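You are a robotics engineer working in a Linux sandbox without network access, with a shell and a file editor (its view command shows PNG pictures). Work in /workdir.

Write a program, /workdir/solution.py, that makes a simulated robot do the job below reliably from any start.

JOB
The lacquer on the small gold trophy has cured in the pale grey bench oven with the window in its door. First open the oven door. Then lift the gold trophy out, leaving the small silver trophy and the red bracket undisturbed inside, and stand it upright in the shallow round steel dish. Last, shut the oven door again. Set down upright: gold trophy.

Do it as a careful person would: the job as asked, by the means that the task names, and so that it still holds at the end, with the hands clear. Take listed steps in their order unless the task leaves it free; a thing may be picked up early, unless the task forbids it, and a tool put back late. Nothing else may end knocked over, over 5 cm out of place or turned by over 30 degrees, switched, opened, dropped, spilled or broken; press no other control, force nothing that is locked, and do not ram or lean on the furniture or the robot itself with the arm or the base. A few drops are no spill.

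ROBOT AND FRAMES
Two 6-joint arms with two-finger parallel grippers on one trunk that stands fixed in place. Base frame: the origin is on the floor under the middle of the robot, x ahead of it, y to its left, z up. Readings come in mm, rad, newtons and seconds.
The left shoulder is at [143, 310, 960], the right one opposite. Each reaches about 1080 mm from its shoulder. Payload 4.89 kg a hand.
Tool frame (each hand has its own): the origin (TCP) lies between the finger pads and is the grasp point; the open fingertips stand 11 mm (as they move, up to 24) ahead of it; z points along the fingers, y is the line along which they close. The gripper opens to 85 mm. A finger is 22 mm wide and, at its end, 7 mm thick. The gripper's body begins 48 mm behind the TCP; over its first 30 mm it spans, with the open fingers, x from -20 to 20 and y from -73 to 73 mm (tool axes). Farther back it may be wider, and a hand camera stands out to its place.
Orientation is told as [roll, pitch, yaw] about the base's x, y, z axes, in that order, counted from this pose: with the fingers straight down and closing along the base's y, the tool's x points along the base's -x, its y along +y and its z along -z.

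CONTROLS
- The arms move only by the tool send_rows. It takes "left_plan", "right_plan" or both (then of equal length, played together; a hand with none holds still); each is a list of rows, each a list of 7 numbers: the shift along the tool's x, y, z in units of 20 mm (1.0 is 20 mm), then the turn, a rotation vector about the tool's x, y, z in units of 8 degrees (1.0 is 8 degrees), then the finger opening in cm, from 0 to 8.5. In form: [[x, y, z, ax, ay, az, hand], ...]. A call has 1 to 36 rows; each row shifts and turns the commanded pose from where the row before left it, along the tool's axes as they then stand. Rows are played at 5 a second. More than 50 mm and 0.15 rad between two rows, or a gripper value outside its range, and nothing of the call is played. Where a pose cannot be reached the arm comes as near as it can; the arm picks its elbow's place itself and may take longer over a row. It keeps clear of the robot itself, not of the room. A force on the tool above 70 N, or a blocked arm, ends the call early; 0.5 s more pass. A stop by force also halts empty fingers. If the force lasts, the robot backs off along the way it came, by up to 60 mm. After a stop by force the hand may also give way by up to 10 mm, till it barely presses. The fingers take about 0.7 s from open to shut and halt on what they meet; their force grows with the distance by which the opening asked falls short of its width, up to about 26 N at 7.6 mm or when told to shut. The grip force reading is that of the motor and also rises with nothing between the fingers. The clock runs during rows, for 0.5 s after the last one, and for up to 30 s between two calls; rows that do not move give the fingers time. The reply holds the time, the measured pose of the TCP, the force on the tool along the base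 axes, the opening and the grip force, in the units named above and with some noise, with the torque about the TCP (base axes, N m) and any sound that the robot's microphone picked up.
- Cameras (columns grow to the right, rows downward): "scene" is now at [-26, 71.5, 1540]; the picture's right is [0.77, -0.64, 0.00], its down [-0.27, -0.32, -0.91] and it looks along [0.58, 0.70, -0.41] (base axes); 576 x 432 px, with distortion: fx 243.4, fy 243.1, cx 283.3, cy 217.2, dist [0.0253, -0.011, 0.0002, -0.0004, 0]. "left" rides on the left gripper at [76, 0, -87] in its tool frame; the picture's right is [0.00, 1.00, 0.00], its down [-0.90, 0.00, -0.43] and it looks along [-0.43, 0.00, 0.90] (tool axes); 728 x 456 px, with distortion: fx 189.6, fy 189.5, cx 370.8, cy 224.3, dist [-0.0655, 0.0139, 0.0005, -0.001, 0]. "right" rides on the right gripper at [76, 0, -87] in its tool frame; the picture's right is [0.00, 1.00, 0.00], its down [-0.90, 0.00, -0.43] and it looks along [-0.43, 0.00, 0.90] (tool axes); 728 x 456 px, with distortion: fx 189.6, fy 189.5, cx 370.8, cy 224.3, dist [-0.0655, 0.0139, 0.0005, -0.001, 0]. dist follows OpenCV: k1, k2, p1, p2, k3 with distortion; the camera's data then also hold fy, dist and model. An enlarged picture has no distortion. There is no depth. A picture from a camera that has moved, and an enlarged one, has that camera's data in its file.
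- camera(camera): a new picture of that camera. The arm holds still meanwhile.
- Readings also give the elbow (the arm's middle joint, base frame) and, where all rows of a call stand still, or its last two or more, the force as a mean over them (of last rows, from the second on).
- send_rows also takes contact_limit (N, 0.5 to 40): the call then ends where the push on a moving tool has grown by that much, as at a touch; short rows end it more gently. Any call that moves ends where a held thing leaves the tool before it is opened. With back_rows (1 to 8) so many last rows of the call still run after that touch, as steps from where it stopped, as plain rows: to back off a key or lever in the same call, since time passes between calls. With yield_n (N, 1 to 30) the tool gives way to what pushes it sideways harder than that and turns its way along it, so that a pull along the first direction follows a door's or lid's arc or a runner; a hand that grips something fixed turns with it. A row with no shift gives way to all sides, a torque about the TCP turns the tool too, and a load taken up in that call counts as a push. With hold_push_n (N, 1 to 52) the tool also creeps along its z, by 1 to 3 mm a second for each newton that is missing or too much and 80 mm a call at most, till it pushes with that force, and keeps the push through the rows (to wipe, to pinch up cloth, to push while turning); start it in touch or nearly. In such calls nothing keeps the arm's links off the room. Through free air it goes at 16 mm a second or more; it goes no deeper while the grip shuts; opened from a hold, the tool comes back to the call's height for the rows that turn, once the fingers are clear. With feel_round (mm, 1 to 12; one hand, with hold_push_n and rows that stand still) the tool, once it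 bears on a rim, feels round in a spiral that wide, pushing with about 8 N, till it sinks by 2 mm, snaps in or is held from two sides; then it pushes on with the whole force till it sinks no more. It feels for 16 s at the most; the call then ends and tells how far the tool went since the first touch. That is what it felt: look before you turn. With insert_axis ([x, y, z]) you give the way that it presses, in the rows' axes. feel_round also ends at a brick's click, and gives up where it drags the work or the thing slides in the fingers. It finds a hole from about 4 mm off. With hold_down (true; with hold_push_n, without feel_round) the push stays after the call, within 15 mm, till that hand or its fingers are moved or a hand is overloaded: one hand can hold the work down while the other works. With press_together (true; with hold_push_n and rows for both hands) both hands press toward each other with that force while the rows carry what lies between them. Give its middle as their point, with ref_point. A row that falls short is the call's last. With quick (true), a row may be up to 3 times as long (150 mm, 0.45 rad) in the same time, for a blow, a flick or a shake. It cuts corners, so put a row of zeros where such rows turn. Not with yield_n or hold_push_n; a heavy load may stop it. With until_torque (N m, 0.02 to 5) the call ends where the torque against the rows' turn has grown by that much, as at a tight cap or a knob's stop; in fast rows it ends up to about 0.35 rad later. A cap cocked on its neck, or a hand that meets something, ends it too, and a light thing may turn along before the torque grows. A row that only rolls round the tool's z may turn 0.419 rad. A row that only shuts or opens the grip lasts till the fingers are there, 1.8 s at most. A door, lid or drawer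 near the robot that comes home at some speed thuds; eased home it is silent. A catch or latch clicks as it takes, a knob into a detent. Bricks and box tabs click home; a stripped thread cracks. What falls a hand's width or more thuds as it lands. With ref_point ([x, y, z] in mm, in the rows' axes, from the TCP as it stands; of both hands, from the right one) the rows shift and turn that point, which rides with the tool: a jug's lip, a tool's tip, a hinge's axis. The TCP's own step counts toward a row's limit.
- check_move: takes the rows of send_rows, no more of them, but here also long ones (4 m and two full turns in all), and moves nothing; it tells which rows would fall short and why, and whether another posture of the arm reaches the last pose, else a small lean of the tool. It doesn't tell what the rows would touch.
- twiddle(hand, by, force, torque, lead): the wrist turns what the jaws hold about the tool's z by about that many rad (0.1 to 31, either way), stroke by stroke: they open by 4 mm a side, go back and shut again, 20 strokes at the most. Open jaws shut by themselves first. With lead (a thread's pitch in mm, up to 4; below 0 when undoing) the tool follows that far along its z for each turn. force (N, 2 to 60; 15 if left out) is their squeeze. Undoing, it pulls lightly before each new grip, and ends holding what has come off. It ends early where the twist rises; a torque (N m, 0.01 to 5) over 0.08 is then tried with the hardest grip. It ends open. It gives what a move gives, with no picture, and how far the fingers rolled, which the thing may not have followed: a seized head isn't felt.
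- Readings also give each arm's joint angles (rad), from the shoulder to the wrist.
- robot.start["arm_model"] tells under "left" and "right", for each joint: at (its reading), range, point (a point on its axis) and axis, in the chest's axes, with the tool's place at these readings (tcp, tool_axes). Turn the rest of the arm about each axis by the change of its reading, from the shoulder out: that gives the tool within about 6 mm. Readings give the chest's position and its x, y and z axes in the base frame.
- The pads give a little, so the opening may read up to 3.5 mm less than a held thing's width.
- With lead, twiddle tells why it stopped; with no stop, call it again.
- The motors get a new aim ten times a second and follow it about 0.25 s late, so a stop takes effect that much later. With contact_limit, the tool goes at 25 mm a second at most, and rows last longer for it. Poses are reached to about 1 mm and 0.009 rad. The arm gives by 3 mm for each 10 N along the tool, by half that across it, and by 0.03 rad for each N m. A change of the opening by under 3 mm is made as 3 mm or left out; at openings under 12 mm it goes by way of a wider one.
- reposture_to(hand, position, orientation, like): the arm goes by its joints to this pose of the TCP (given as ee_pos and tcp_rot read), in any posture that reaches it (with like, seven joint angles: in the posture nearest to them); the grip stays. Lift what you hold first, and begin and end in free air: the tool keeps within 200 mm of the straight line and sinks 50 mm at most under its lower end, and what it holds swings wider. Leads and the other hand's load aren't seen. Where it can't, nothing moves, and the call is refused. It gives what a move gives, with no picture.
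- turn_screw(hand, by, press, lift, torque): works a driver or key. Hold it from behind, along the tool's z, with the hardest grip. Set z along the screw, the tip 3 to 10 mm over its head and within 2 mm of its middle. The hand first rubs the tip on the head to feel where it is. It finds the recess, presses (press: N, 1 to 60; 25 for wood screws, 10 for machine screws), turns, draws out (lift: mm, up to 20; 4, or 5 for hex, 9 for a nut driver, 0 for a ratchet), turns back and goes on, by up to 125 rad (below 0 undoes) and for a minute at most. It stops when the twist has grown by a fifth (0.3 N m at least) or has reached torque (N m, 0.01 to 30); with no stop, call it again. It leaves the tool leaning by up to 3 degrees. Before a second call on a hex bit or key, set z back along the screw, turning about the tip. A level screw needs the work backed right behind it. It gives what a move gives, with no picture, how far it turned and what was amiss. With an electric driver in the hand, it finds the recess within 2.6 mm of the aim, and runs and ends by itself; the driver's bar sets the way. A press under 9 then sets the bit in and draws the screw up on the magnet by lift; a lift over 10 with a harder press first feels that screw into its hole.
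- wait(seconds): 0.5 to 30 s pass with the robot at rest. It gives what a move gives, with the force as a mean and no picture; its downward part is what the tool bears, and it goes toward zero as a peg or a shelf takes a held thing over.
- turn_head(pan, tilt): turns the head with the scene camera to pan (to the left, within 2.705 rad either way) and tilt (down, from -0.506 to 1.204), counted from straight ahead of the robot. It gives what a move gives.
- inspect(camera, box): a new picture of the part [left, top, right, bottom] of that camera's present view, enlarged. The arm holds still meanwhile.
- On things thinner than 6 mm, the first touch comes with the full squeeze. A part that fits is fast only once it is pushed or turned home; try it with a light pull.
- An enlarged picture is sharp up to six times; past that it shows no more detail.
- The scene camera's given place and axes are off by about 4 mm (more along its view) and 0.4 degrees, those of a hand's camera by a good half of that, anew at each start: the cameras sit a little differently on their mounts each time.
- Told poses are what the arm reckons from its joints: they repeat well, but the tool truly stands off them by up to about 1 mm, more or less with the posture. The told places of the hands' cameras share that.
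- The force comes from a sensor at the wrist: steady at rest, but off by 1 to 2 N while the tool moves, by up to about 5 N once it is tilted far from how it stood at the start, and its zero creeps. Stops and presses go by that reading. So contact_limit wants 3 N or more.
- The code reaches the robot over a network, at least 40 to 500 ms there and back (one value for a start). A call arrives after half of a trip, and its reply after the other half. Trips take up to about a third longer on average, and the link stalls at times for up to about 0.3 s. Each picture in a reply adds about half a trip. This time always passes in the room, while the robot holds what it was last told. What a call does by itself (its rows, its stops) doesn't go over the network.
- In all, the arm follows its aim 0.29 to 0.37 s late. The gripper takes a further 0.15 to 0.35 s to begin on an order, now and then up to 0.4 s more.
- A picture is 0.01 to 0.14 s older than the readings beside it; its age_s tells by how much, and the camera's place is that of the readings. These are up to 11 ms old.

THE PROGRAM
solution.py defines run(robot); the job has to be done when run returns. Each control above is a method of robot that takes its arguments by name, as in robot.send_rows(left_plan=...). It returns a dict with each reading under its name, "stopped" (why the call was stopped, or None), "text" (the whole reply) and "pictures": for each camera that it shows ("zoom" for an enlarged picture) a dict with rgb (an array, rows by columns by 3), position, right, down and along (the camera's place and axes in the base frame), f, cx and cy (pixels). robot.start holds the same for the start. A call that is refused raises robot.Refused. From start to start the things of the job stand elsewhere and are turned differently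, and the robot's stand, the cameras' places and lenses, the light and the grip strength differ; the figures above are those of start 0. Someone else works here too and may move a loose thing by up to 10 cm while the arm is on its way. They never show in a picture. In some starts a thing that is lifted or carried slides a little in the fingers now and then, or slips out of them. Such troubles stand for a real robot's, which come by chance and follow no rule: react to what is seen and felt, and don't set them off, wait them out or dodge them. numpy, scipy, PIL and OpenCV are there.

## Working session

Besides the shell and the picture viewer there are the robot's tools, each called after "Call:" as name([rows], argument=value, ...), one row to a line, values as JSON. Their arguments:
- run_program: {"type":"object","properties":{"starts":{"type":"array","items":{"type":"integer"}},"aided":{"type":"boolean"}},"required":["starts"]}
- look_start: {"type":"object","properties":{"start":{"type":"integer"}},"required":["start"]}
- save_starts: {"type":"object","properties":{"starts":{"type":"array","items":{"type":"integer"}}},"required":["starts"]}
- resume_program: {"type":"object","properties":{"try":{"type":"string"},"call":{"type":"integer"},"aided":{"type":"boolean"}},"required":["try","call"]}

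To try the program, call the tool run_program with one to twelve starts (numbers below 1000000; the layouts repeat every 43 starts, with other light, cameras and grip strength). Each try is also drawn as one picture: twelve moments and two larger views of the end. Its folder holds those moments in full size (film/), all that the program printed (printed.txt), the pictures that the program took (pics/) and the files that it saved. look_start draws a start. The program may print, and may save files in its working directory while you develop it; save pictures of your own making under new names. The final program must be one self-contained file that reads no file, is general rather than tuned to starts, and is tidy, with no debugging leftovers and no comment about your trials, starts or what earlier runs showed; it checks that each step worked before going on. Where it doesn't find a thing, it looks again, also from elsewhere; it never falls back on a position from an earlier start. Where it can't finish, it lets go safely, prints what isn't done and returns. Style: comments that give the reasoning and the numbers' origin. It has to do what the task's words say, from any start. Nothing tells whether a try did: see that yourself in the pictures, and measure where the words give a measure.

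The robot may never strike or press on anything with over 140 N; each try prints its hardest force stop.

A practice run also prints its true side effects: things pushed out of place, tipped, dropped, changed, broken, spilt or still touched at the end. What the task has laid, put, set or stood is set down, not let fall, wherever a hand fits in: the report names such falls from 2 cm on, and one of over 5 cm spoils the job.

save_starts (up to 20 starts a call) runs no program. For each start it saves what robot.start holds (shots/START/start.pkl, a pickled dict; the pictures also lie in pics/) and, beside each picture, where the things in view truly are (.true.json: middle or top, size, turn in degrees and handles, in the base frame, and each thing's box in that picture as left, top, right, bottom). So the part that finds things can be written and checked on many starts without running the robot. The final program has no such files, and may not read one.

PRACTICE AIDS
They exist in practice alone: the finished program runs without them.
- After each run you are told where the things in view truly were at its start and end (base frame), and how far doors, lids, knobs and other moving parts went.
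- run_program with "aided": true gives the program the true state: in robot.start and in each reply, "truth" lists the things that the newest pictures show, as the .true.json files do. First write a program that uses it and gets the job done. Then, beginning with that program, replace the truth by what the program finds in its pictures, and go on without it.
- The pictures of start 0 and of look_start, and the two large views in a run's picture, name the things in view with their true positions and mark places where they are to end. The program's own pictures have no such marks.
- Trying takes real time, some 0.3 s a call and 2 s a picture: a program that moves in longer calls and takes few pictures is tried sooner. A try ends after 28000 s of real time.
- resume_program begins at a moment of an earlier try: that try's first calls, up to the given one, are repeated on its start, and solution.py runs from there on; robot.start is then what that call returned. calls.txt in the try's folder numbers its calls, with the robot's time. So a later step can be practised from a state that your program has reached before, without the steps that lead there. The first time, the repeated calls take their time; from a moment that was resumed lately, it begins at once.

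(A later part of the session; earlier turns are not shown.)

```bash
cd /workdir; grep "PLAN\|check_hold cpu\|TROUBLE\|release cpu\|search_bench cpu\|fit_hold" runs/054_start1042/log.txt | cut -c1-200 | head -60
```

```text
< search_bench cpu 6s False gold [-304.6   62.1    0. ] true mid [  -8. -339.   52.]
< search_bench cpu 9s True gold [  -7.9 -338.7  104. ] ax[0.00 0.00 -1.00] true mid [  -7.7 -338.3   52.7]
    plan_fetch PLAN L o y  9 p -3 r-178 h 48 s 7 w84 [-101.5 -483.1    4. ] m-9.6 24.6s
    fit_hold L o y  9 p  1 r-177 h 45 s 9 w38 plain 0.27 3.0s
<< check_hold cpu 3s L o y  9 p  1 r-177 h 45 s 9 w38 held [  -2.9 -338.8  132.7] ax[-0.06 0.00 -1.00] mid [  -6.2 -338.8   80.8] true [  -6.7 -338.3   84.7]
<< carry TROUBLE the hand cannot put the trophy there as it holds it now
< put_down TROUBLE the hand cannot put the trophy there as it holds it now
    fit_hold L o y  9 p  1 r-177 h 46 s 9 w38 plain 0.27 3.1s
<< check_hold cpu 3s L o y  9 p  1 r-177 h 46 s 9 w38 held [  -3.2 -339.   133.2] ax[-0.06 0.00 -1.00] mid [  -6.4 -338.7   81.3] true [  -6.7 -338.3   84.7]
<< release cpu 0s None gold [  -3.1 -339.5  101.7] ax[-0.06 0.00 -1.00] true mid [  -6.7 -338.3   52.7]
< search_bench cpu 11s True gold [  -6.4 -340.4  104. ] ax[0.00 0.00 -1.00] true mid [  -6.7 -338.3   52.7]
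    plan_fetch PLAN L o y 16 p -3 r-178 h 49 s 8 w58 [-101.4 -483.2    4. ] m-9.6 25.9s
    fit_hold L o y 16 p  1 r-177 h 42 s13 w37 plain 0.25 2.8s
<< check_hold cpu 3s L o y 16 p  1 r-177 h 42 s13 w37 held [   0.6 -342.1  128.5] ax[-0.07 0.01 -1.00] mid [  -2.8 -341.7   76.6] true [  -6.7 -340.3   84.7]
<< carry TROUBLE the hand cannot put the trophy there as it holds it now
< put_down TROUBLE the hand cannot put the trophy there as it holds it now
    fit_hold L o y 16 p  0 r-176 h 43 s11 w37 plain 0.26 2.9s
<< check_hold cpu 3s L o y 16 p  0 r-176 h 43 s11 w37 held [  -0.7 -340.8  129.7] ax[-0.07 -0.01 -1.00] mid [  -4.3 -341.5   77.8] true [  -6.7 -340.3   84.7]
<< release cpu 0s None gold [  -1.6 -340.9   97.9] ax[-0.07 -0.01 -1.00] true mid [  -7.7 -340.3   52.7]
< search_bench cpu 11s True gold [  -7.6 -341.5  104. ] ax[0.00 0.00 -1.00] true mid [  -7.7 -340.3   52.7]
    plan_fetch PLAN L o y 14 p -3 r-178 h 48 s 7 w81 [-101.4 -482.8    4. ] m-9.6 25.5s
    fit_hold L o y 14 p  1 r-179 h 44 s 9 w37 plain 0.22 2.8s
<< check_hold cpu 3s L o y 14 p  1 r-179 h 44 s 9 w37 held [  -2.8 -342.9  131.4] ax[-0.07 0.03 -1.00] mid [  -6.3 -341.1   79.6] true [  -7.7 -340.3   84.7]
<< carry TROUBLE the hand cannot put the trophy there as it holds it now
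< put_down TROUBLE the hand cannot put the trophy there as it holds it now
    fit_hold L o y 14 p  1 r-178 h 43 s10 w37 plain 0.23 2.8s
<< check_hold cpu 3s L o y 14 p  1 r-178 h 43 s10 w37 held [  -1.8 -342.3  130.3] ax[-0.07 0.02 -1.00] mid [  -5.5 -341.4   78.5] true [  -7.7 -340.3   84.7]
<< release cpu 0s None gold [  -3.1 -342.5   98.5] ax[-0.07 0.02 -1.00] true mid [  -8.7 -340.3   52.7]
< search_bench cpu 12s True gold [  -8.4 -342.   104. ] ax[0.00 0.00 -1.00] true mid [  -8.7 -340.3   52.7]
    plan_fetch PLAN L o y  3 p -3 r-177 h 49 s 8 w83 [-101.6 -483.     4. ] m-9.7 25.3s
    fit_hold L o y  3 p  0 r-176 h 45 s 9 w38 plain 0.26 3.0s
<< check_hold cpu 3s L o y  3 p  0 r-176 h 45 s 9 w38 held [  -4.6 -342.1  131.1] ax[-0.07 -0.01 -1.00] mid [  -8.1 -342.6   79.2] true [  -8.7 -342.3   84.7]
<< carry TROUBLE the hand cannot put the trophy there as it holds it now
< put_down TROUBLE the hand cannot put the trophy there as it holds it now
    fit_hold L o y  3 p  0 r-176 h 45 s10 w38 plain 0.26 2.5s
<< check_hold cpu 3s L o y  3 p  0 r-176 h 45 s10 w38 held [  -4.1 -342.   130.6] ax[-0.07 -0.01 -1.00] mid [  -7.5 -342.6   78.7] true [  -8.7 -342.3   84.7]
<< release cpu 0s None gold [  -4.5 -341.8   99.2] ax[-0.06 -0.01 -1.00] true mid [  -9.7 -341.3   52.7]
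< search_bench cpu 11s True gold [  -8.9 -343.2  104. ] ax[0.00 0.00 -1.00] true mid [  -9.7 -341.3   52.7]
    plan_fetch PLAN L o y 22 p -3 r-178 h 49 s 7 w54 [-101.4 -483.1    4. ] m-9.7 26.6s
    fit_hold L o y 22 p  2 r-180 h 46 s 7 w36 plain 0.28 3.2s
<< check_hold cpu 3s L o y 22 p  2 r-180 h 46 s 7 w36 held [  -6.1 -345.   132.6] ax[-0.07 0.06 -1.00] mid [  -9.9 -341.8   80.9] true [  -8.7 -341.3   83.7]
<< carry TROUBLE the hand cannot put the trophy there as it holds it now
< put_down TROUBLE the hand cannot put the trophy there as it holds it now
    fit_hold L o y 22 p  2 r-180 h 46 s 6 w36 plain 0.28 2.9s
<< check_hold cpu 3s L o y 22 p  2 r-180 h 46 s 6 w36 held [  -6.9 -345.   132.8] ax[-0.06 0.06 -1.00] mid [ -10.1 -341.7   81. ] true [  -8.7 -341.3   83.7]
<< release cpu 0s None gold [  -7.9 -344.8  101.6] ax[-0.06 0.06 -1.00] true mid [  -9.7 -341.3   52.7]
< search_bench cpu 11s True gold [  -9.8 -342.7  104. ] ax[0.00 0.00 -1.00] true mid [  -9.7 -341.3   52.7]
    plan_fetch PLAN L o y 23 p -3 r-178 h 48 s 7 w77 [-101.5 -483.3    4. ] m-9.6 26.1s
    fit_hold L o y 23 p -5 r-177 h 45 s 9 w35 plain 0.33 3.1s
<< check_hold cpu 3s L o y 23 p -5 r-177 h 45 s 9 w35 held [  -9.4 -341.6  132.5] ax[0.01 -0.03 -1.00] mid [  -8.8 -343.    80.5] true [ -10.7 -342.3   84.7]
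<< carry TROUBLE the hand cannot put the trophy there as it holds it now
< put_down TROUBLE the hand cannot put the trophy there as it holds it now
    fit_hold L o y 23 p -5 r-177 h 45 s 9 w35 plain 0.33 3.0s
<< check_hold cpu 3s L o y 23 p -5 r-177 h 45 s 9 w35 held [  -9.7 -341.8  132.4] ax[0.03 -0.03 -1.00] mid [  -8.3 -343.2   80.4] true [ -10.7 -342.3   83.7]
<< release cpu 0s None gold [ -10.9 -341.9  101. ] ax[0.03 -0.03 -1.00] true mid [ -11.7 -342.3   52.7]
< search_bench cpu 11s True gold [ -10.8 -343.7  104. ] ax[0.00 0.00 -1.00] true mid [ -11.7 -342.3   52.7]
    plan_fetch PLAN L o y 23 p -3 r-178 h 49 s 8 w65 [-101.3 -483.3    4. ] m-9.7 29.7s
    fit_hold L o y 23 p  1 r-178 h 45 s 9 w35 plain 0.31 2.8s
<< check_hold cpu 3s L o y 23 p  1 r-178 h 45 s 9 w35 held [  -7.6 -344.6  132.5] ax[-0.07 0.03 -1.00] mid [ -11.1 -343.    80.7] true [ -10.7 -342.3   84.7]
<< carry TROUBLE the hand cannot put the trophy there as it holds it now
```

```bash
cd /workdir; wc -l dev/src/*.py; awk 'length>120{print FILENAME": "FNR}' dev/src/*.py; cat dev/src/3_plan.py
```

```text
   206 dev/src/1_kin.py
   254 dev/src/2_room.py
   565 dev/src/3_plan.py
   546 dev/src/4_sight.py
   286 dev/src/5_body.py
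   427 dev/src/6_job.py
  2284 total
dev/src/3_plan.py: 278
# ---------------------------------------------------------------------------
# Paths.  A path is an array of poses; gaps is a function as Room.gaps of poses.
# ---------------------------------------------------------------------------

POSE_SCALE = np.array([1, 1, 1, 220, 220, 140.0])  # how far a turn by 1 rad moves the hand's parts
LEAST_ROOM = 0.3  # no path is taken that has less


def lengths(steps):
    return np.linalg.norm(steps * POSE_SCALE, axis=-1)


def straight(start, goal, step):
    return np.linspace(start, goal, int(lengths(goal - start) / step) + 2)


def respace(path, steps):
    """The same path with its poses apart by about steps, given for each old pose."""
    steps = np.broadcast_to(steps, len(path))
    count = np.r_[0, np.cumsum(lengths(np.diff(path, axis=0)) * (1 / steps[1:] + 1 / steps[:-1]) / 2)]
    marks = np.linspace(0, count[-1], int(count[-1]) + 3)
    return np.array([np.interp(marks, count, column) for column in path.T]).T


def stretches(path, marked):
    """Cut a path where marked, given for each step, changes.  Yields the steps' ends and their mark."""
    for steps in np.split(np.arange(len(marked)), np.flatnonzero(np.diff(marked)) + 1):
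        yield path[steps + 1], marked[steps[0]]


def free_steps(gaps, lines, floor):
    """How many poses of each line have at least floor of room, counted from its beginning."""
    free = gaps(lines.reshape(-1, 6)).min(1).reshape(lines.shape[:2]) >= floor
    return np.cumprod(free, axis=1).sum(1)


def least_room(gaps, path):
    return gaps(respace(path, 3.0)).min()


def is_free(gaps, start, goal, floor):
    line = straight(start, goal, 8)
    return all(gaps(poses).min() >= floor for poses in (line[::6], line))  # a coarse test settles most


def explore(gaps, start, goal, floor, rounds, freedom=1):
    """A rough path with at least floor of room, from two random trees, or None.

    freedom: 1 or 0 for each part of a pose, as the trees may change it or not.
    """
    def branch(tree, node):
        return [] if node < 0 else branch(tree, parents[tree][node]) + [nodes[tree][node]]

    nodes, parents, tried = [start[None], goal[None]], [[-1], [-1]], set()
    margin = np.array([250, 250, 200, 0.7, 0.5, 0.5])
    low, high = np.minimum(start, goal) - margin, np.maximum(start, goal) + margin
    for turn in range(rounds):
        tree = turn % 2
        own, other = nodes[tree], nodes[1 - tree]
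        index = cKDTree(own * POSE_SCALE)
        apart, nearest = index.query(other[-300:] * POSE_SCALE)
        pairs = np.c_[nearest, np.arange(len(other))[-300:]][np.argsort(apart), ::1 - 2 * tree]
        for a, b in [pair for pair in map(tuple, pairs) if pair not in tried][:3]:
            tried.add((a, b))
            if is_free(gaps, nodes[0][a], nodes[1][b], floor):
                return np.array(branch(0, a) + branch(1, b)[::-1])
        # Aims lie anywhere, or near the tree, where a narrow way is found sooner.
        near = own[RANDOM.integers(len(own), size=100)]
        aims = np.r_[RANDOM.uniform(low, high, (30, 6)), near + RANDOM.normal(0, 40, near.shape) / POSE_SCALE]
        roots = index.query(aims * POSE_SCALE)[1]
        steps = (aims - own[roots]) * freedom
        steps *= (RANDOM.uniform(2, 12, len(aims)) / lengths(steps))[:, None]
        lines = own[roots, None] + np.arange(1, 6)[:, None] * steps[:, None]
        reached = free_steps(gaps, lines, floor)
        grown = np.flatnonzero(reached)
        nodes[tree] = np.r_[own, lines[grown, reached[grown] - 1]]
        parents[tree] += list(roots[grown])
    return None


def shorten(gaps, path, floor):
    """Leave out the corners that a straight line can skip."""
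    kept = [0]
    while kept[-1] < len(path) - 1:
        ends = range(len(path) - 1, kept[-1] + 1, -1)
        kept.append(next((k for k in ends if is_free(gaps, path[kept[-1]], path[k], floor)), kept[-1] + 1))
    return path[kept]


def relax(gaps, path, rounds):
    """Pull a path taut while all that is near pushes it away (Newton's method).

    The push grows with the fourth power of nearness: in the open the path keeps
    some 40 mm off, and in a narrow place it takes the middle.
    """
    def nearness(gap):
        """The cost of a gap with its slope and bend; inside a thing it goes on as a parabola."""
        distance, depth = np.maximum(gap, 0) + 6, np.maximum(-gap, 0)
        cost = 0.08 * (40 / distance) ** 4
        slope, bend = -4 * cost / distance, 20 * cost / distance ** 2
        return cost - slope * depth + bend * depth ** 2 / 2, slope - bend * depth, bend

    def energy(path):
        return (lengths(np.diff(path, axis=0)) ** 2 / spans).sum() / 2 + shares @ nearness(gaps(path[1:-1]))[0].sum(1)

    path = respace(path, 10.0)
    most = 2 * len(path) + 20
    for _ in range(rounds):
        path = respace(path, np.clip(gaps(path).min(1), 7, 30))
        inner, count = path[1:-1], len(path) - 2
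        if count > most:  # it is caught in something and only gets longer
            break
        steps = np.diff(path, axis=0) * POSE_SCALE
        spans = np.linalg.norm(steps, axis=1) + 1e-6
        shares = (spans[1:] + spans[:-1]) / 2
        nudges = np.r_[np.zeros((1, 6)), np.diag(0.5 / POSE_SCALE)]
        probed = gaps((inner + nudges[:, None]).reshape(-1, 6)).reshape(7, count, -1)
        slopes = np.clip((probed[1:] - probed[0]) / 0.5, -8, 8)  # a joint's angle may jump
        _, push, stiffness = (term * shares[:, None] for term in nearness(probed[0]))
        headings = steps / spans[:, None]
        gradient = np.einsum("inm,nm->ni", slopes, push) + headings[:-1] - headings[1:]
        blocks = np.einsum("inm,jnm,nm->nij", slopes, slopes, stiffness)
        along = headings[:-1] + headings[1:]  # poses must not slide along the path, past a narrow place
        blocks += along[:, :, None] * along[:, None] * (1 + 10 * np.einsum("nii->n", blocks))[:, None, None]
        pull = np.repeat(1 / spans, 6)
        bands = [pull[6:] + pull[:-6] + 1e-4, -pull[6:-6], -pull[6:-6]]
        hessian = sparse.block_diag(blocks) + sparse.diags(bands, [0, 6, -6], (6 * count,) * 2)
        shift = -spsolve(hessian.tocsc(), gradient.ravel()).reshape(count, 6)
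        shift *= np.minimum(1, 30 / (np.linalg.norm(shift, axis=1, keepdims=True) + 1e-9))
        shift = np.pad(shift / POSE_SCALE, ((1, 1), (0, 0)))
        better = min((path + size * shift for size in (1.5, 0.6, 0.2, 0.05, 0)), key=energy)
        path, moved = better, lengths(better - path).max()
        if moved < 0.1:
            break
    return path


def find_path(gaps, start, goal, hint=None, level=False):
    """A smooth path with much room, its poses the closer the less room they have; or None.

    hint: a path that led nearly from start to goal before.  level: first seek
    ways round things, on which the hand neither tilts nor rises.
    """
    def rough_paths():
        if hint is not None:
            yield np.r_[[start], hint[1:-1], [goal]]
        # Searching among slightly shrunken obstacles widens the narrow ways; relax restores the room.
        searches = [(floor, 60, (1, 1, 0, 1, 0, 0)) for floor in (4, 0, -4) if level]
        for floor, *effort in searches + [(8, 60), (0, 100), (-4, 200), (-7, 200), (-4, 300)]:
            floor = min(floor, ends - 4)
            rough = explore(gaps, start, goal, floor, *effort)
            if rough is not None:
                yield shorten(gaps, rough, floor)

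    ends = gaps(np.array([start, goal])).min()
    best, best_room = None, min(LEAST_ROOM, ends - 1)
    for rough in rough_paths():
        path = relax(gaps, rough, rounds=50)
        room = least_room(gaps, path)
        if room > best_room:
            best, best_room = path, room
        if room > min(0.6 * ends, ends - 1, 7):
            break
    return None if best is None else respace(best, np.clip(1.2 * gaps(best).min(1), 5, 30))


def evolve(merit, low, high, first=600, rounds=14):
    """The best values between low and high for merit, and their merit."""
    low, high = np.array(low, float), np.array(high, float)
    values = RANDOM.uniform(low, high, (first, len(low)))
    merits = merit(values)
    for spread in np.geomspace(0.12, 0.004, rounds):
        best = np.argsort(-merits)[:14]
        values, merits = values[best], merits[best]
        # Differences between good values lead along the narrow valleys.
        a, b, c = values[RANDOM.integers(len(values), size=(3, 140))]
        young = a + RANDOM.normal(0, 0.6, (140, 1)) * (b - c) + RANDOM.normal(0, spread, a.shape) * (high - low)
        young = np.clip(young, low, high)
        values, merits = np.r_[values, young], np.r_[merits, merit(young)]
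    return values[merits.argmax()], merits.max()


def comfort(room):
    """What so much room is worth: much at first, little beyond a finger's width."""
    return np.where(room > 0, -30 / (np.abs(room) + 2), -15 + 7.5 * room)


def strain(gaps, path):
    """How much comfort the narrowest 90 mm of a path lack."""
    rooms = np.sort(gaps(respace(path, 3.0)).min(1))[:30]
    return np.maximum(comfort(9) - comfort(rooms), 0).mean()


# ---------------------------------------------------------------------------
# Taking the gold trophy and putting it down
# ---------------------------------------------------------------------------

POSTURES = [Posture(hand, back, over) for back in (False, True) for hand in SIDE for over in (True, False)]
FORWARD_POSTURES = POSTURES[:4]
WAYS = [(posture, flipped) for posture in POSTURES for flipped in (False, True)]  # to come at a thing
FORWARD_WAYS = WAYS[:8]
GRIP_WIDTH = 40.0  # about where the fingers stand on the trophy
LEAST_GRIP = 12.0  # any narrower, they do not have it
LET_GO_WIDTH = 54.0  # a little wider than its rim

# The angles are those of a pose, in the trophy's own frame.  height: above its
# foot, where the tool's axis meets the trophy's.  short: how far the TCP stays
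# short of that point.  opening: of the fingers on the way in.  skew: by how much
# the closing fingers have to swing a lying trophy round on its support.
Grasp = namedtuple("Grasp", "posture yaw pitch roll height short opening skew", defaults=[0.0])

# place: the trophy as it is to be put down.  way_in: from the arm's home to the
# grasp.  way_out: from just above the grasp to just above the place.
Plan = namedtuple("Plan", "grasp place way_in way_out merit")


def home_pose(posture):
    position, axes, _ = forward(posture.hand, home_joints(posture))
    return poses_of(posture, position[None], axes[None])[0]


def grasp_poses(room, grasp, trophy):
    """The poses in which a grasp holds a trophy; the fields of grasp may be arrays."""
    yaw, pitch, roll, height, short, _, skew = np.reshape(np.broadcast_arrays(*grasp[1:]), (7, -1))
    own = tool_axes(grasp.posture, np.c_[np.zeros((len(yaw), 3)), yaw, pitch, roll])
    axes = Rotation.from_rotvec(np.outer(room.yaw + skew, UP)).as_matrix() @ trophy.axes @ own
    position = room.to_base(trophy.foot + height[:, None] * trophy.axis) - short[:, None] * axes[..., 2]
    return np.c_[position, room.yaw + yaw, pitch, roll] if trophy.stands else poses_of(grasp.posture, position, axes)


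def in_hand(grasp):
    """The feet and axes of held trophies in the tool's frame; the fields of grasp may be arrays."""
    pitch, roll, height, short = np.reshape(np.broadcast_arrays(*grasp[2:6]), (4, -1))
    axes = tool_axes(grasp.posture, np.c_[np.zeros((len(pitch), 4)), pitch, roll])[:, 2]
    return short[:, None] * UP - height[:, None] * axes, axes


def load_of(grasp):
    """The held trophy as balls in the tool's frame."""
    held = Trophy(*(part[0] for part in in_hand(grasp)))
    return np.c_[held.foot + TROPHY_BALLS[:, :3] @ held.axes.T, TROPHY_BALLS[:, 3]]


def insecurity(grasp, stands):
    """What speaks against a grasp, in the units of comfort.

    The pads should cover the cone well and close square to it.  They are 22 mm
    wide and end 21 mm beyond the TCP.  A standing trophy hangs best from high
    up; a lying one is taken deep and near its centre of weight, or it would swing.
    """
    tilt = np.abs(grasp.roll - np.pi * np.round(grasp.roll / np.pi))
    upper_pad = grasp.height + RIM_RADIUS * np.sin(tilt)
    balance = np.maximum(78 - grasp.height, 0) / 45 if stands else (grasp.height - 60) / 14
    return ((np.maximum(grasp.short - 3, 0) / (12 if stands else 6)) ** 3 + (tilt / 0.14) ** 2
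            + (np.maximum(upper_pad - 92, 0) / 12) ** 4 + balance ** 2 + (grasp.skew / 0.2) ** 2)


def best_grasp(room, posture, flipped, place=None):
    """The best grasp of the gold trophy in a posture, and its merit.

    flipped: the camera is on the side away from the wrist.  With a place, the
    same hold must be able to put the trophy there.
    """
    emptied = replace(room, gold=None)

    def merit(values):
        grasp = Grasp(posture, *values.T[:7])
        poses = grasp_poses(room, grasp, room.gold)
        worth = comfort(np.minimum(room.clearance(posture, poses, grasp.opening),
                                   emptied.clearance(posture, poses, GRIP_WIDTH)))
        if place is not None:
            there = grasp_poses(room, grasp._replace(yaw=values[:, 7], skew=0), place)
            worth += comfort(emptied.clearance(posture, there, LET_GO_WIDTH + 6))
        return worth - insecurity(grasp, room.gold.stands)

    (up, down), skew = (-0.45, 0.8) if room.gold.stands else (-1.3, 1.3), 0.6 * room.gold.lies
    found = [evolve(merit, [-1.35, up, roll - 0.3, 25, -4, GRIP_WIDTH, -skew, -1.4],
                    [1.35, down, roll + 0.3, 110, 34, 85, skew, 1.4]) for roll in ((np.pi, -np.pi) if flipped else (0,))]
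    values, worth = max(found, key=lambda pair: pair[1])
    return Grasp(posture, *values[:7]), worth


def set_down_pose(room, grasp, place):
    """The pose with the most room in which this hold puts the trophy in a place, and that room."""
    yaws = np.arange(-1.5, 1.5, 0.03)
    poses = grasp_poses(room, grasp._replace(yaw=yaws, skew=0), place)
    rooms = replace(room, gold=None).clearance(grasp.posture, poses, LET_GO_WIDTH)
    best = np.argmax(np.minimum(rooms, 30) - 2 * np.abs(yaws))
    return poses[best], rooms[best]


def free_places(room):
    """Where the gold trophy could be put down for a while, the handiest first.

    One that stands in the oven may go nearer to the shelf's front.  One that has fallen may be
    laid down again with its cup toward the robot, from where a hand can best tip it upright.
    """
    spots = grid([-70], range(-560, -100, 90), [0])
    places = [Trophy(spot) for spot in spots]
    if not room.gold.stands:
        places += [Trophy(resting(spot, axis, TROPHY_HEIGHT / 2), axis)
                   for spot in spots for axis in leaning(np.pi + np.array([0, 0.9, -0.9]), LYING_TILT)]
    elif room.gold.on_shelf:
        places += [Trophy(foot) for foot in grid(range(60, 230, 20), range(-290, -60, 20), [SHELF])]
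    above = np.array([[place.foot + height * place.axis + 25 * UP for height in (20, 60, 80)] for place in places])
    free = replace(room, gold=None).distance(room.to_base(above)).min(1)
    ease = [min(gap, 60) - (0.25 * place.foot[0] if place.on_shelf else 30) for gap, place in zip(free, places)]
    return [places[k] for k in np.argsort(ease)[::-1] if free[k] > 36]


def resting_places(room, grasp, least):
    """Places that this hold can reach and from which a grasp of more than least merit leads to the dish.

    Each comes with how far it falls short of a good one.
    """
    tested, poor = [room.gold], []
    for place in free_places(room):
        if any(np.linalg.norm(place.foot - other.foot) < 45 for other in tested):
            continue
        room_there = set_down_pose(room, grasp, place)[1]
        if room_there > 3:
            tested.append(place)
            onward = max(best_grasp(replace(room, gold=place), *way, Trophy(room.dish))[1] for way in FORWARD_WAYS)
            shortfall = good_merit(place) - 2 - comfort(room_there) - onward
            if shortfall < 0:
                yield place, 0
            elif onward > least:
                poor.append((place, shortfall))
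    yield from sorted(poor, key=lambda pair: pair[1])


def good_merit(trophy):
    """A grasp that has this merit is taken at once.  Fingertips that take a fallen trophy are always near the bench."""
    return -5 if trophy.stands else -9


def grasp_options(room):
    """Ways to move the trophy, best first: a grasp, its merit, and the places to which it could bring it."""
    def searched(way, place):
        found = best_grasp(room, *way, place)
        if -60 < found[1] < good + 1:  # near the limit it pays to search longer
            found = max([found] + [best_grasp(room, *way, place) for _ in range(3)], key=lambda pair: pair[1])
        return found

    def usable(options):
        for grasp, merit, direct in sorted(options, key=lambda option: -option[1]):
            if room.clearance(grasp.posture, grasp_poses(room, grasp, room.gold), grasp.opening)[0] > LEAST_ROOM:
                if not direct:
                    yield grasp, merit, resting_places(room, grasp, least)
                elif set_down_pose(room, grasp, dish)[1] > 3:
                    yield grasp, merit, [(dish, 0)]

    dish, good = Trophy(room.dish), good_merit(room.gold)
    options = [(*searched(way, dish), True) for way in FORWARD_WAYS]
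    yield from usable([option for option in options if option[1] > good])
    options = [option for option in options if option[1] <= good]
    # Taking it twice is slower and gives more chances to go wrong, so it must gain something.
    least = max([-20] + [merit + 2 for _, merit, _ in options])
    for way in WAYS:
        grasp, merit = searched(way, None)
        options.append((grasp, merit + good + 2 - 0.7 * grasp.posture.back, False))
    yield from usable(options)


def carry_gaps(room, grasp):
    """Gaps for a hand that holds the trophy.

    Some more, which never close, keep the trophy upright, low over shelf or bench and
    away from the bench's edge.  If it slips then, it does not fall far, and on its foot.
    A fall matters most in the oven, so there a tilt or a height is as bad as a 3 mm gap.
    """
    emptied, load, (_, (axis,)) = replace(room, gold=None), load_of(grasp), in_hand(grasp)
    (front, right, _), (_, left, _) = SHELF_BOX

    def ample(gap):  # the heights of shelf and dish are well known, so all beyond 3 mm counts threefold
        return np.maximum(gap, 3 * gap - 6)

    def gaps(poses):
        axes = tool_axes(grasp.posture, poses)
        centres, radii = poses[:, None, :3] + load[:, :3] @ axes.transpose(0, 2, 1), load[:, 3]
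        x, y, z = np.moveaxis(room.to_oven(centres), -1, 0)
        to_room = replace(emptied, dish=None).distance(centres, with_shelf=False) - radii
        to_shelf = corner_distance(front - x - radii, np.maximum(right - y, y - left) - radii, ample(z - radii - SHELF))
        to_dish = ample(dish_distance((x, y, z), room.dish) - radii)
        over_shelf, inside = (np.clip((x.mean(1) - front - k) / 30, 0, 1) * (y.mean(1) > right) for k in (-25, 5))
        height = ((z - radii).min(1) - SHELF * over_shelf) * (1 + over_shelf)
        inward, lean = x.mean(1) - BENCH_EDGE, (axes @ axis)[:, :2]
        urges = np.c_[1.0 - height / 130, 1.8 - height / 18, inward / 80 - 0.6, 0.9 + np.c_[lean, -lean] / 0.07]
        least = 10 - 7 * inside[:, None] * room.gold.stands
        return np.c_[emptied.gaps(grasp.posture, poses, GRIP_WIDTH), np.minimum.reduce([to_room, to_shelf, to_dish]),
                     least + 10 * np.exp(np.minimum(urges, 3))]

    return gaps


def raised(room, grasp, pose, on_shelf):
    """A pose that holds the trophy clear of its support: by a little in the oven, else above the dish's rim."""
    rise = 8 if on_shelf else DISH_HEIGHT + 5
    above, gaps = pose + [0, 0, rise, 0, 0, 0], carry_gaps(room, grasp)
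    if gaps(above[None]).min() > 9:
        return above
    scope = np.r_[[0.6 * rise] * 3, [0.02] * 3]
    return above + evolve(lambda shifts: np.minimum(gaps(above + shifts).min(1), 9) - 0.1 * lengths(shifts),
                          -scope, scope, 100, 5)[0]


def plans(room, grasp, merit, places):
    """Plans to bring the gold trophy with this grasp to one of these places."""
    gaps_in, gaps_out = partial(room.gaps, grasp.posture, opening=grasp.opening), carry_gaps(room, grasp)
    pose = grasp_poses(room, grasp, room.gold)[0]
    lifted = raised(room, grasp, pose, room.gold.on_shelf)
    way_in = find_path(gaps_in, home_pose(grasp.posture), pose)
    if way_in is None or gaps_out(lifted[None]).min() < LEAST_ROOM:
        return
    merit, depth = merit - strain(gaps_in, way_in) / 2, -np.inf
    for place, shortfall in islice((pair for pair in places if pair[0].foot[0] > depth), 6):
        hover = raised(room, grasp, set_down_pose(room, grasp, place)[0], place.on_shelf)
        way_out = find_path(gaps_out, lifted, hover, level=room.gold.stands and room.gold.on_shelf)
        if way_out is not None:
            lack = 2 * strain(gaps_out, way_out)  # a laden hand has more to lose
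            yield Plan(grasp, place, way_in, way_out, merit - shortfall - lack)
            if lack < 2:
                return
        if room.gold.on_shelf:  # what was in the way may not be for a place farther in
            depth = place.foot[0] + 30


def plan_fetch(room):
    """The best plan to bring the gold trophy to the dish, or a step nearer to that; None if there is none."""
    best, good = None, good_merit(room.gold)
    for _ in range(2):  # the search is a random one, so it may do better a second time
        for grasp, merit, places in grasp_options(room):
            if best and merit < best.merit + 0.5:
                break
            for plan in plans(room, grasp, merit, places):
                best = plan if best is None or plan.merit > best.merit else best
            if best and best.merit > good - 1:
                return best
        if best and best.merit > good - 7:
            break
    return best


def lookout(room, posture, eye, target, roll, opening):
    """A roomy pose that has the hand's camera near eye with target in its view, or None."""
    def poses(changes):
        eyes = room.to_base(eye + changes[:, :3])
        ahead = room.to_base(target) - eyes
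        angles = np.c_[np.arctan2(ahead[:, 1], ahead[:, 0]), np.arctan2(-ahead[:, 2], np.hypot(*ahead.T[:2])),
                       np.full(len(eyes), roll)] + changes[:, 3:]
        return np.c_[eyes - tool_axes(posture, np.c_[eyes, angles]) @ CAMERA_PLACE, angles]

    def merit(changes):
        return np.minimum(room.clearance(posture, poses(changes), opening), 35) - 0.1 * lengths(changes)

    freedom = np.array([120, 120, 70, 0.35, 0.35, 0.6])
    pose = poses(evolve(merit, -freedom, freedom, 300, 6)[0][None])
    return pose[0] if room.clearance(posture, pose, opening)[0] > 15 else None


# ---------------------------------------------------------------------------
# The door
# ---------------------------------------------------------------------------

HANDLE_OPENING = 30.0  # 10 mm on each side of the bar, and a finger still fits between bar and door
HANDLE_MIDDLE = 182.0

# poses: where the hand holds the bar at each of the door's angles.
Swing = namedtuple("Swing", "posture angles poses merit")


def swing_for(room, posture, pitch, angles):
    """The best way for one hand to hold the bar over these angles, as far as it can.

    The round bar turns freely in the pads, so the hand's yaw is free at each
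    angle; dynamic programming picks the smooth course with the most room.
    """
    yaws = room.yaw + np.arange(-2.6, 1.3, 0.06)
    poses = np.zeros((len(angles), len(yaws), 6))
    poses[..., :3] = room.to_base([turn_z(-angle) @ HANDLE + HANDLE_MIDDLE * UP for angle in angles])[:, None]
    poses[..., 3], poses[..., 4] = yaws, pitch
    swinging = replace(room, door=np.repeat(angles, len(yaws)), handle_held=True)
    rooms = swinging.clearance(posture, poses.reshape(-1, 6), HANDLE_OPENING).reshape(poses.shape[:2])
    worth = np.where(rooms > 3, comfort(rooms) - pitch, -np.inf)  # a level hand pulls best
    jump = np.abs(np.subtract.outer(np.arange(len(yaws)), np.arange(len(yaws))))
    toll = np.where(jump <= 2, 0.15 * jump ** 2, np.inf)
    total, links = worth[0], []
    for row in worth[1:]:
        options = total - toll
        if not np.isfinite(options.max(1) + row).any():
            break
        links.append(options.argmax(1))
        total = options.max(1) + row
    if not np.isfinite(total).any():
        return Swing(posture, angles[:0], poses[:0, 0], -np.inf)
    course = [total.argmax()]
    for link in links[::-1]:
        course.insert(0, link[course[0]])
    poses = poses[range(len(course)), course]
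    for _ in range(3):  # round off the steps from yaw to yaw
        poses[1:-1, 3] = (poses[:-2, 3] + 2 * poses[1:-1, 3] + poses[2:, 3]) / 4
    return Swing(posture, angles[:len(course)], poses, total.max() / len(course))


def swings(room, goal):
    """The ways to swing the door toward the angle goal, the farthest and roomiest first."""
    angles = np.linspace(room.door, goal, int(abs(goal - room.door) / 0.04) + 2)
    found = [swing_for(room, posture, pitch, angles)
             for posture in FORWARD_POSTURES for pitch in (0.0, 0.3, 0.6, 0.9)]
    # A change of posture takes a little time, so the arm's first one wins a tie.
    return sorted((swing for swing in found if len(swing.angles) > 1),
                  key=lambda swing: -0.3 * len(swing.angles) - swing.merit + 0.3 * swing.posture.over)


def in_sweep(middle, radius, door):
    """Whether the door meets a round thing on the bench between shut and this angle."""
    along, _, _ = turn_z(door) @ middle
    return middle[0] < 27 and along > -radius and np.hypot(*middle[:2]) < DOOR_WIDTH + radius


# ---------------------------------------------------------------------------
# The dish, where it stands in the door's way
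# ---------------------------------------------------------------------------

# Two spread fingertips keep the round dish between them as they push, so that it
# neither strays nor turns.  They touch its rim 47 mm short of its middle, and the
# side of a finger that does so is some 5 mm ahead of the fingertip's middle.
PUSH_OPENING, PUSH_STANDOFF = 80.0, 52.0

# start: a pose just short of the dish.  end: the pose in which it has been pushed.
Push = namedtuple("Push", "posture start end merit")


def push_for(room, posture, shift):
    """The roomiest way for one hand to push the dish by shift, given in the oven's frame."""
    shift = turn_z(room.yaw) @ shift
    heading, cleared = np.arctan2(shift[1], shift[0]), replace(room, dish=None, gold=None)

    def poses(angles, short, share):
        yaw, pitch, _ = angles.T
        tips = room.to_base(room.dish * (1, 1, 0)) + share * shift - (PUSH_STANDOFF + short) * leaning(yaw, np.pi / 2)
        tips[:, 2] += 8 + 11 * np.cos(pitch)  # a finger is 22 mm wide; its lower corner stays 8 mm above the bench
        return np.c_[tips - finger_tip(PUSH_OPENING) * leaning(yaw, np.pi / 2 + pitch), angles]

    def merit(angles):
        gaps = [room.gaps(posture, poses(angles, 21, 0), PUSH_OPENING)]
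        gaps += [cleared.gaps(posture, poses(angles, 0, share), PUSH_OPENING) for share in np.linspace(0, 1, 5)]
        gaps = np.min(gaps, axis=0)
        gaps[:, :FINGER_BALLS] *= 4  # the fingers are meant to be near bench and dish
        return comfort(gaps.min(1)) - 4 * (angles[:, 0] - heading) ** 2

    found = [evolve(merit, [heading - 0.4, 0.5, roll - 0.02], [heading + 0.4, 1.4, roll + 0.02], 100, 4)
             for roll in (0, np.pi, -np.pi)]
    angles, worth = max(found, key=lambda pair: pair[1])
    return Push(posture, poses(angles[None], 21, 0)[0], poses(angles[None], 0, 1)[0], worth)


def plan_push(room, shift):
    """The best push for which there is room and a way to its start, or None."""
    pushes = sorted((push_for(room, posture, shift) for posture in FORWARD_POSTURES), key=lambda push: -push.merit)
    for push in pushes:
        gaps = partial(room.gaps, push.posture, opening=PUSH_OPENING)
        if push.merit > -6 and find_path(gaps, home_pose(push.posture), push.start) is not None:
            return push
    return None
```

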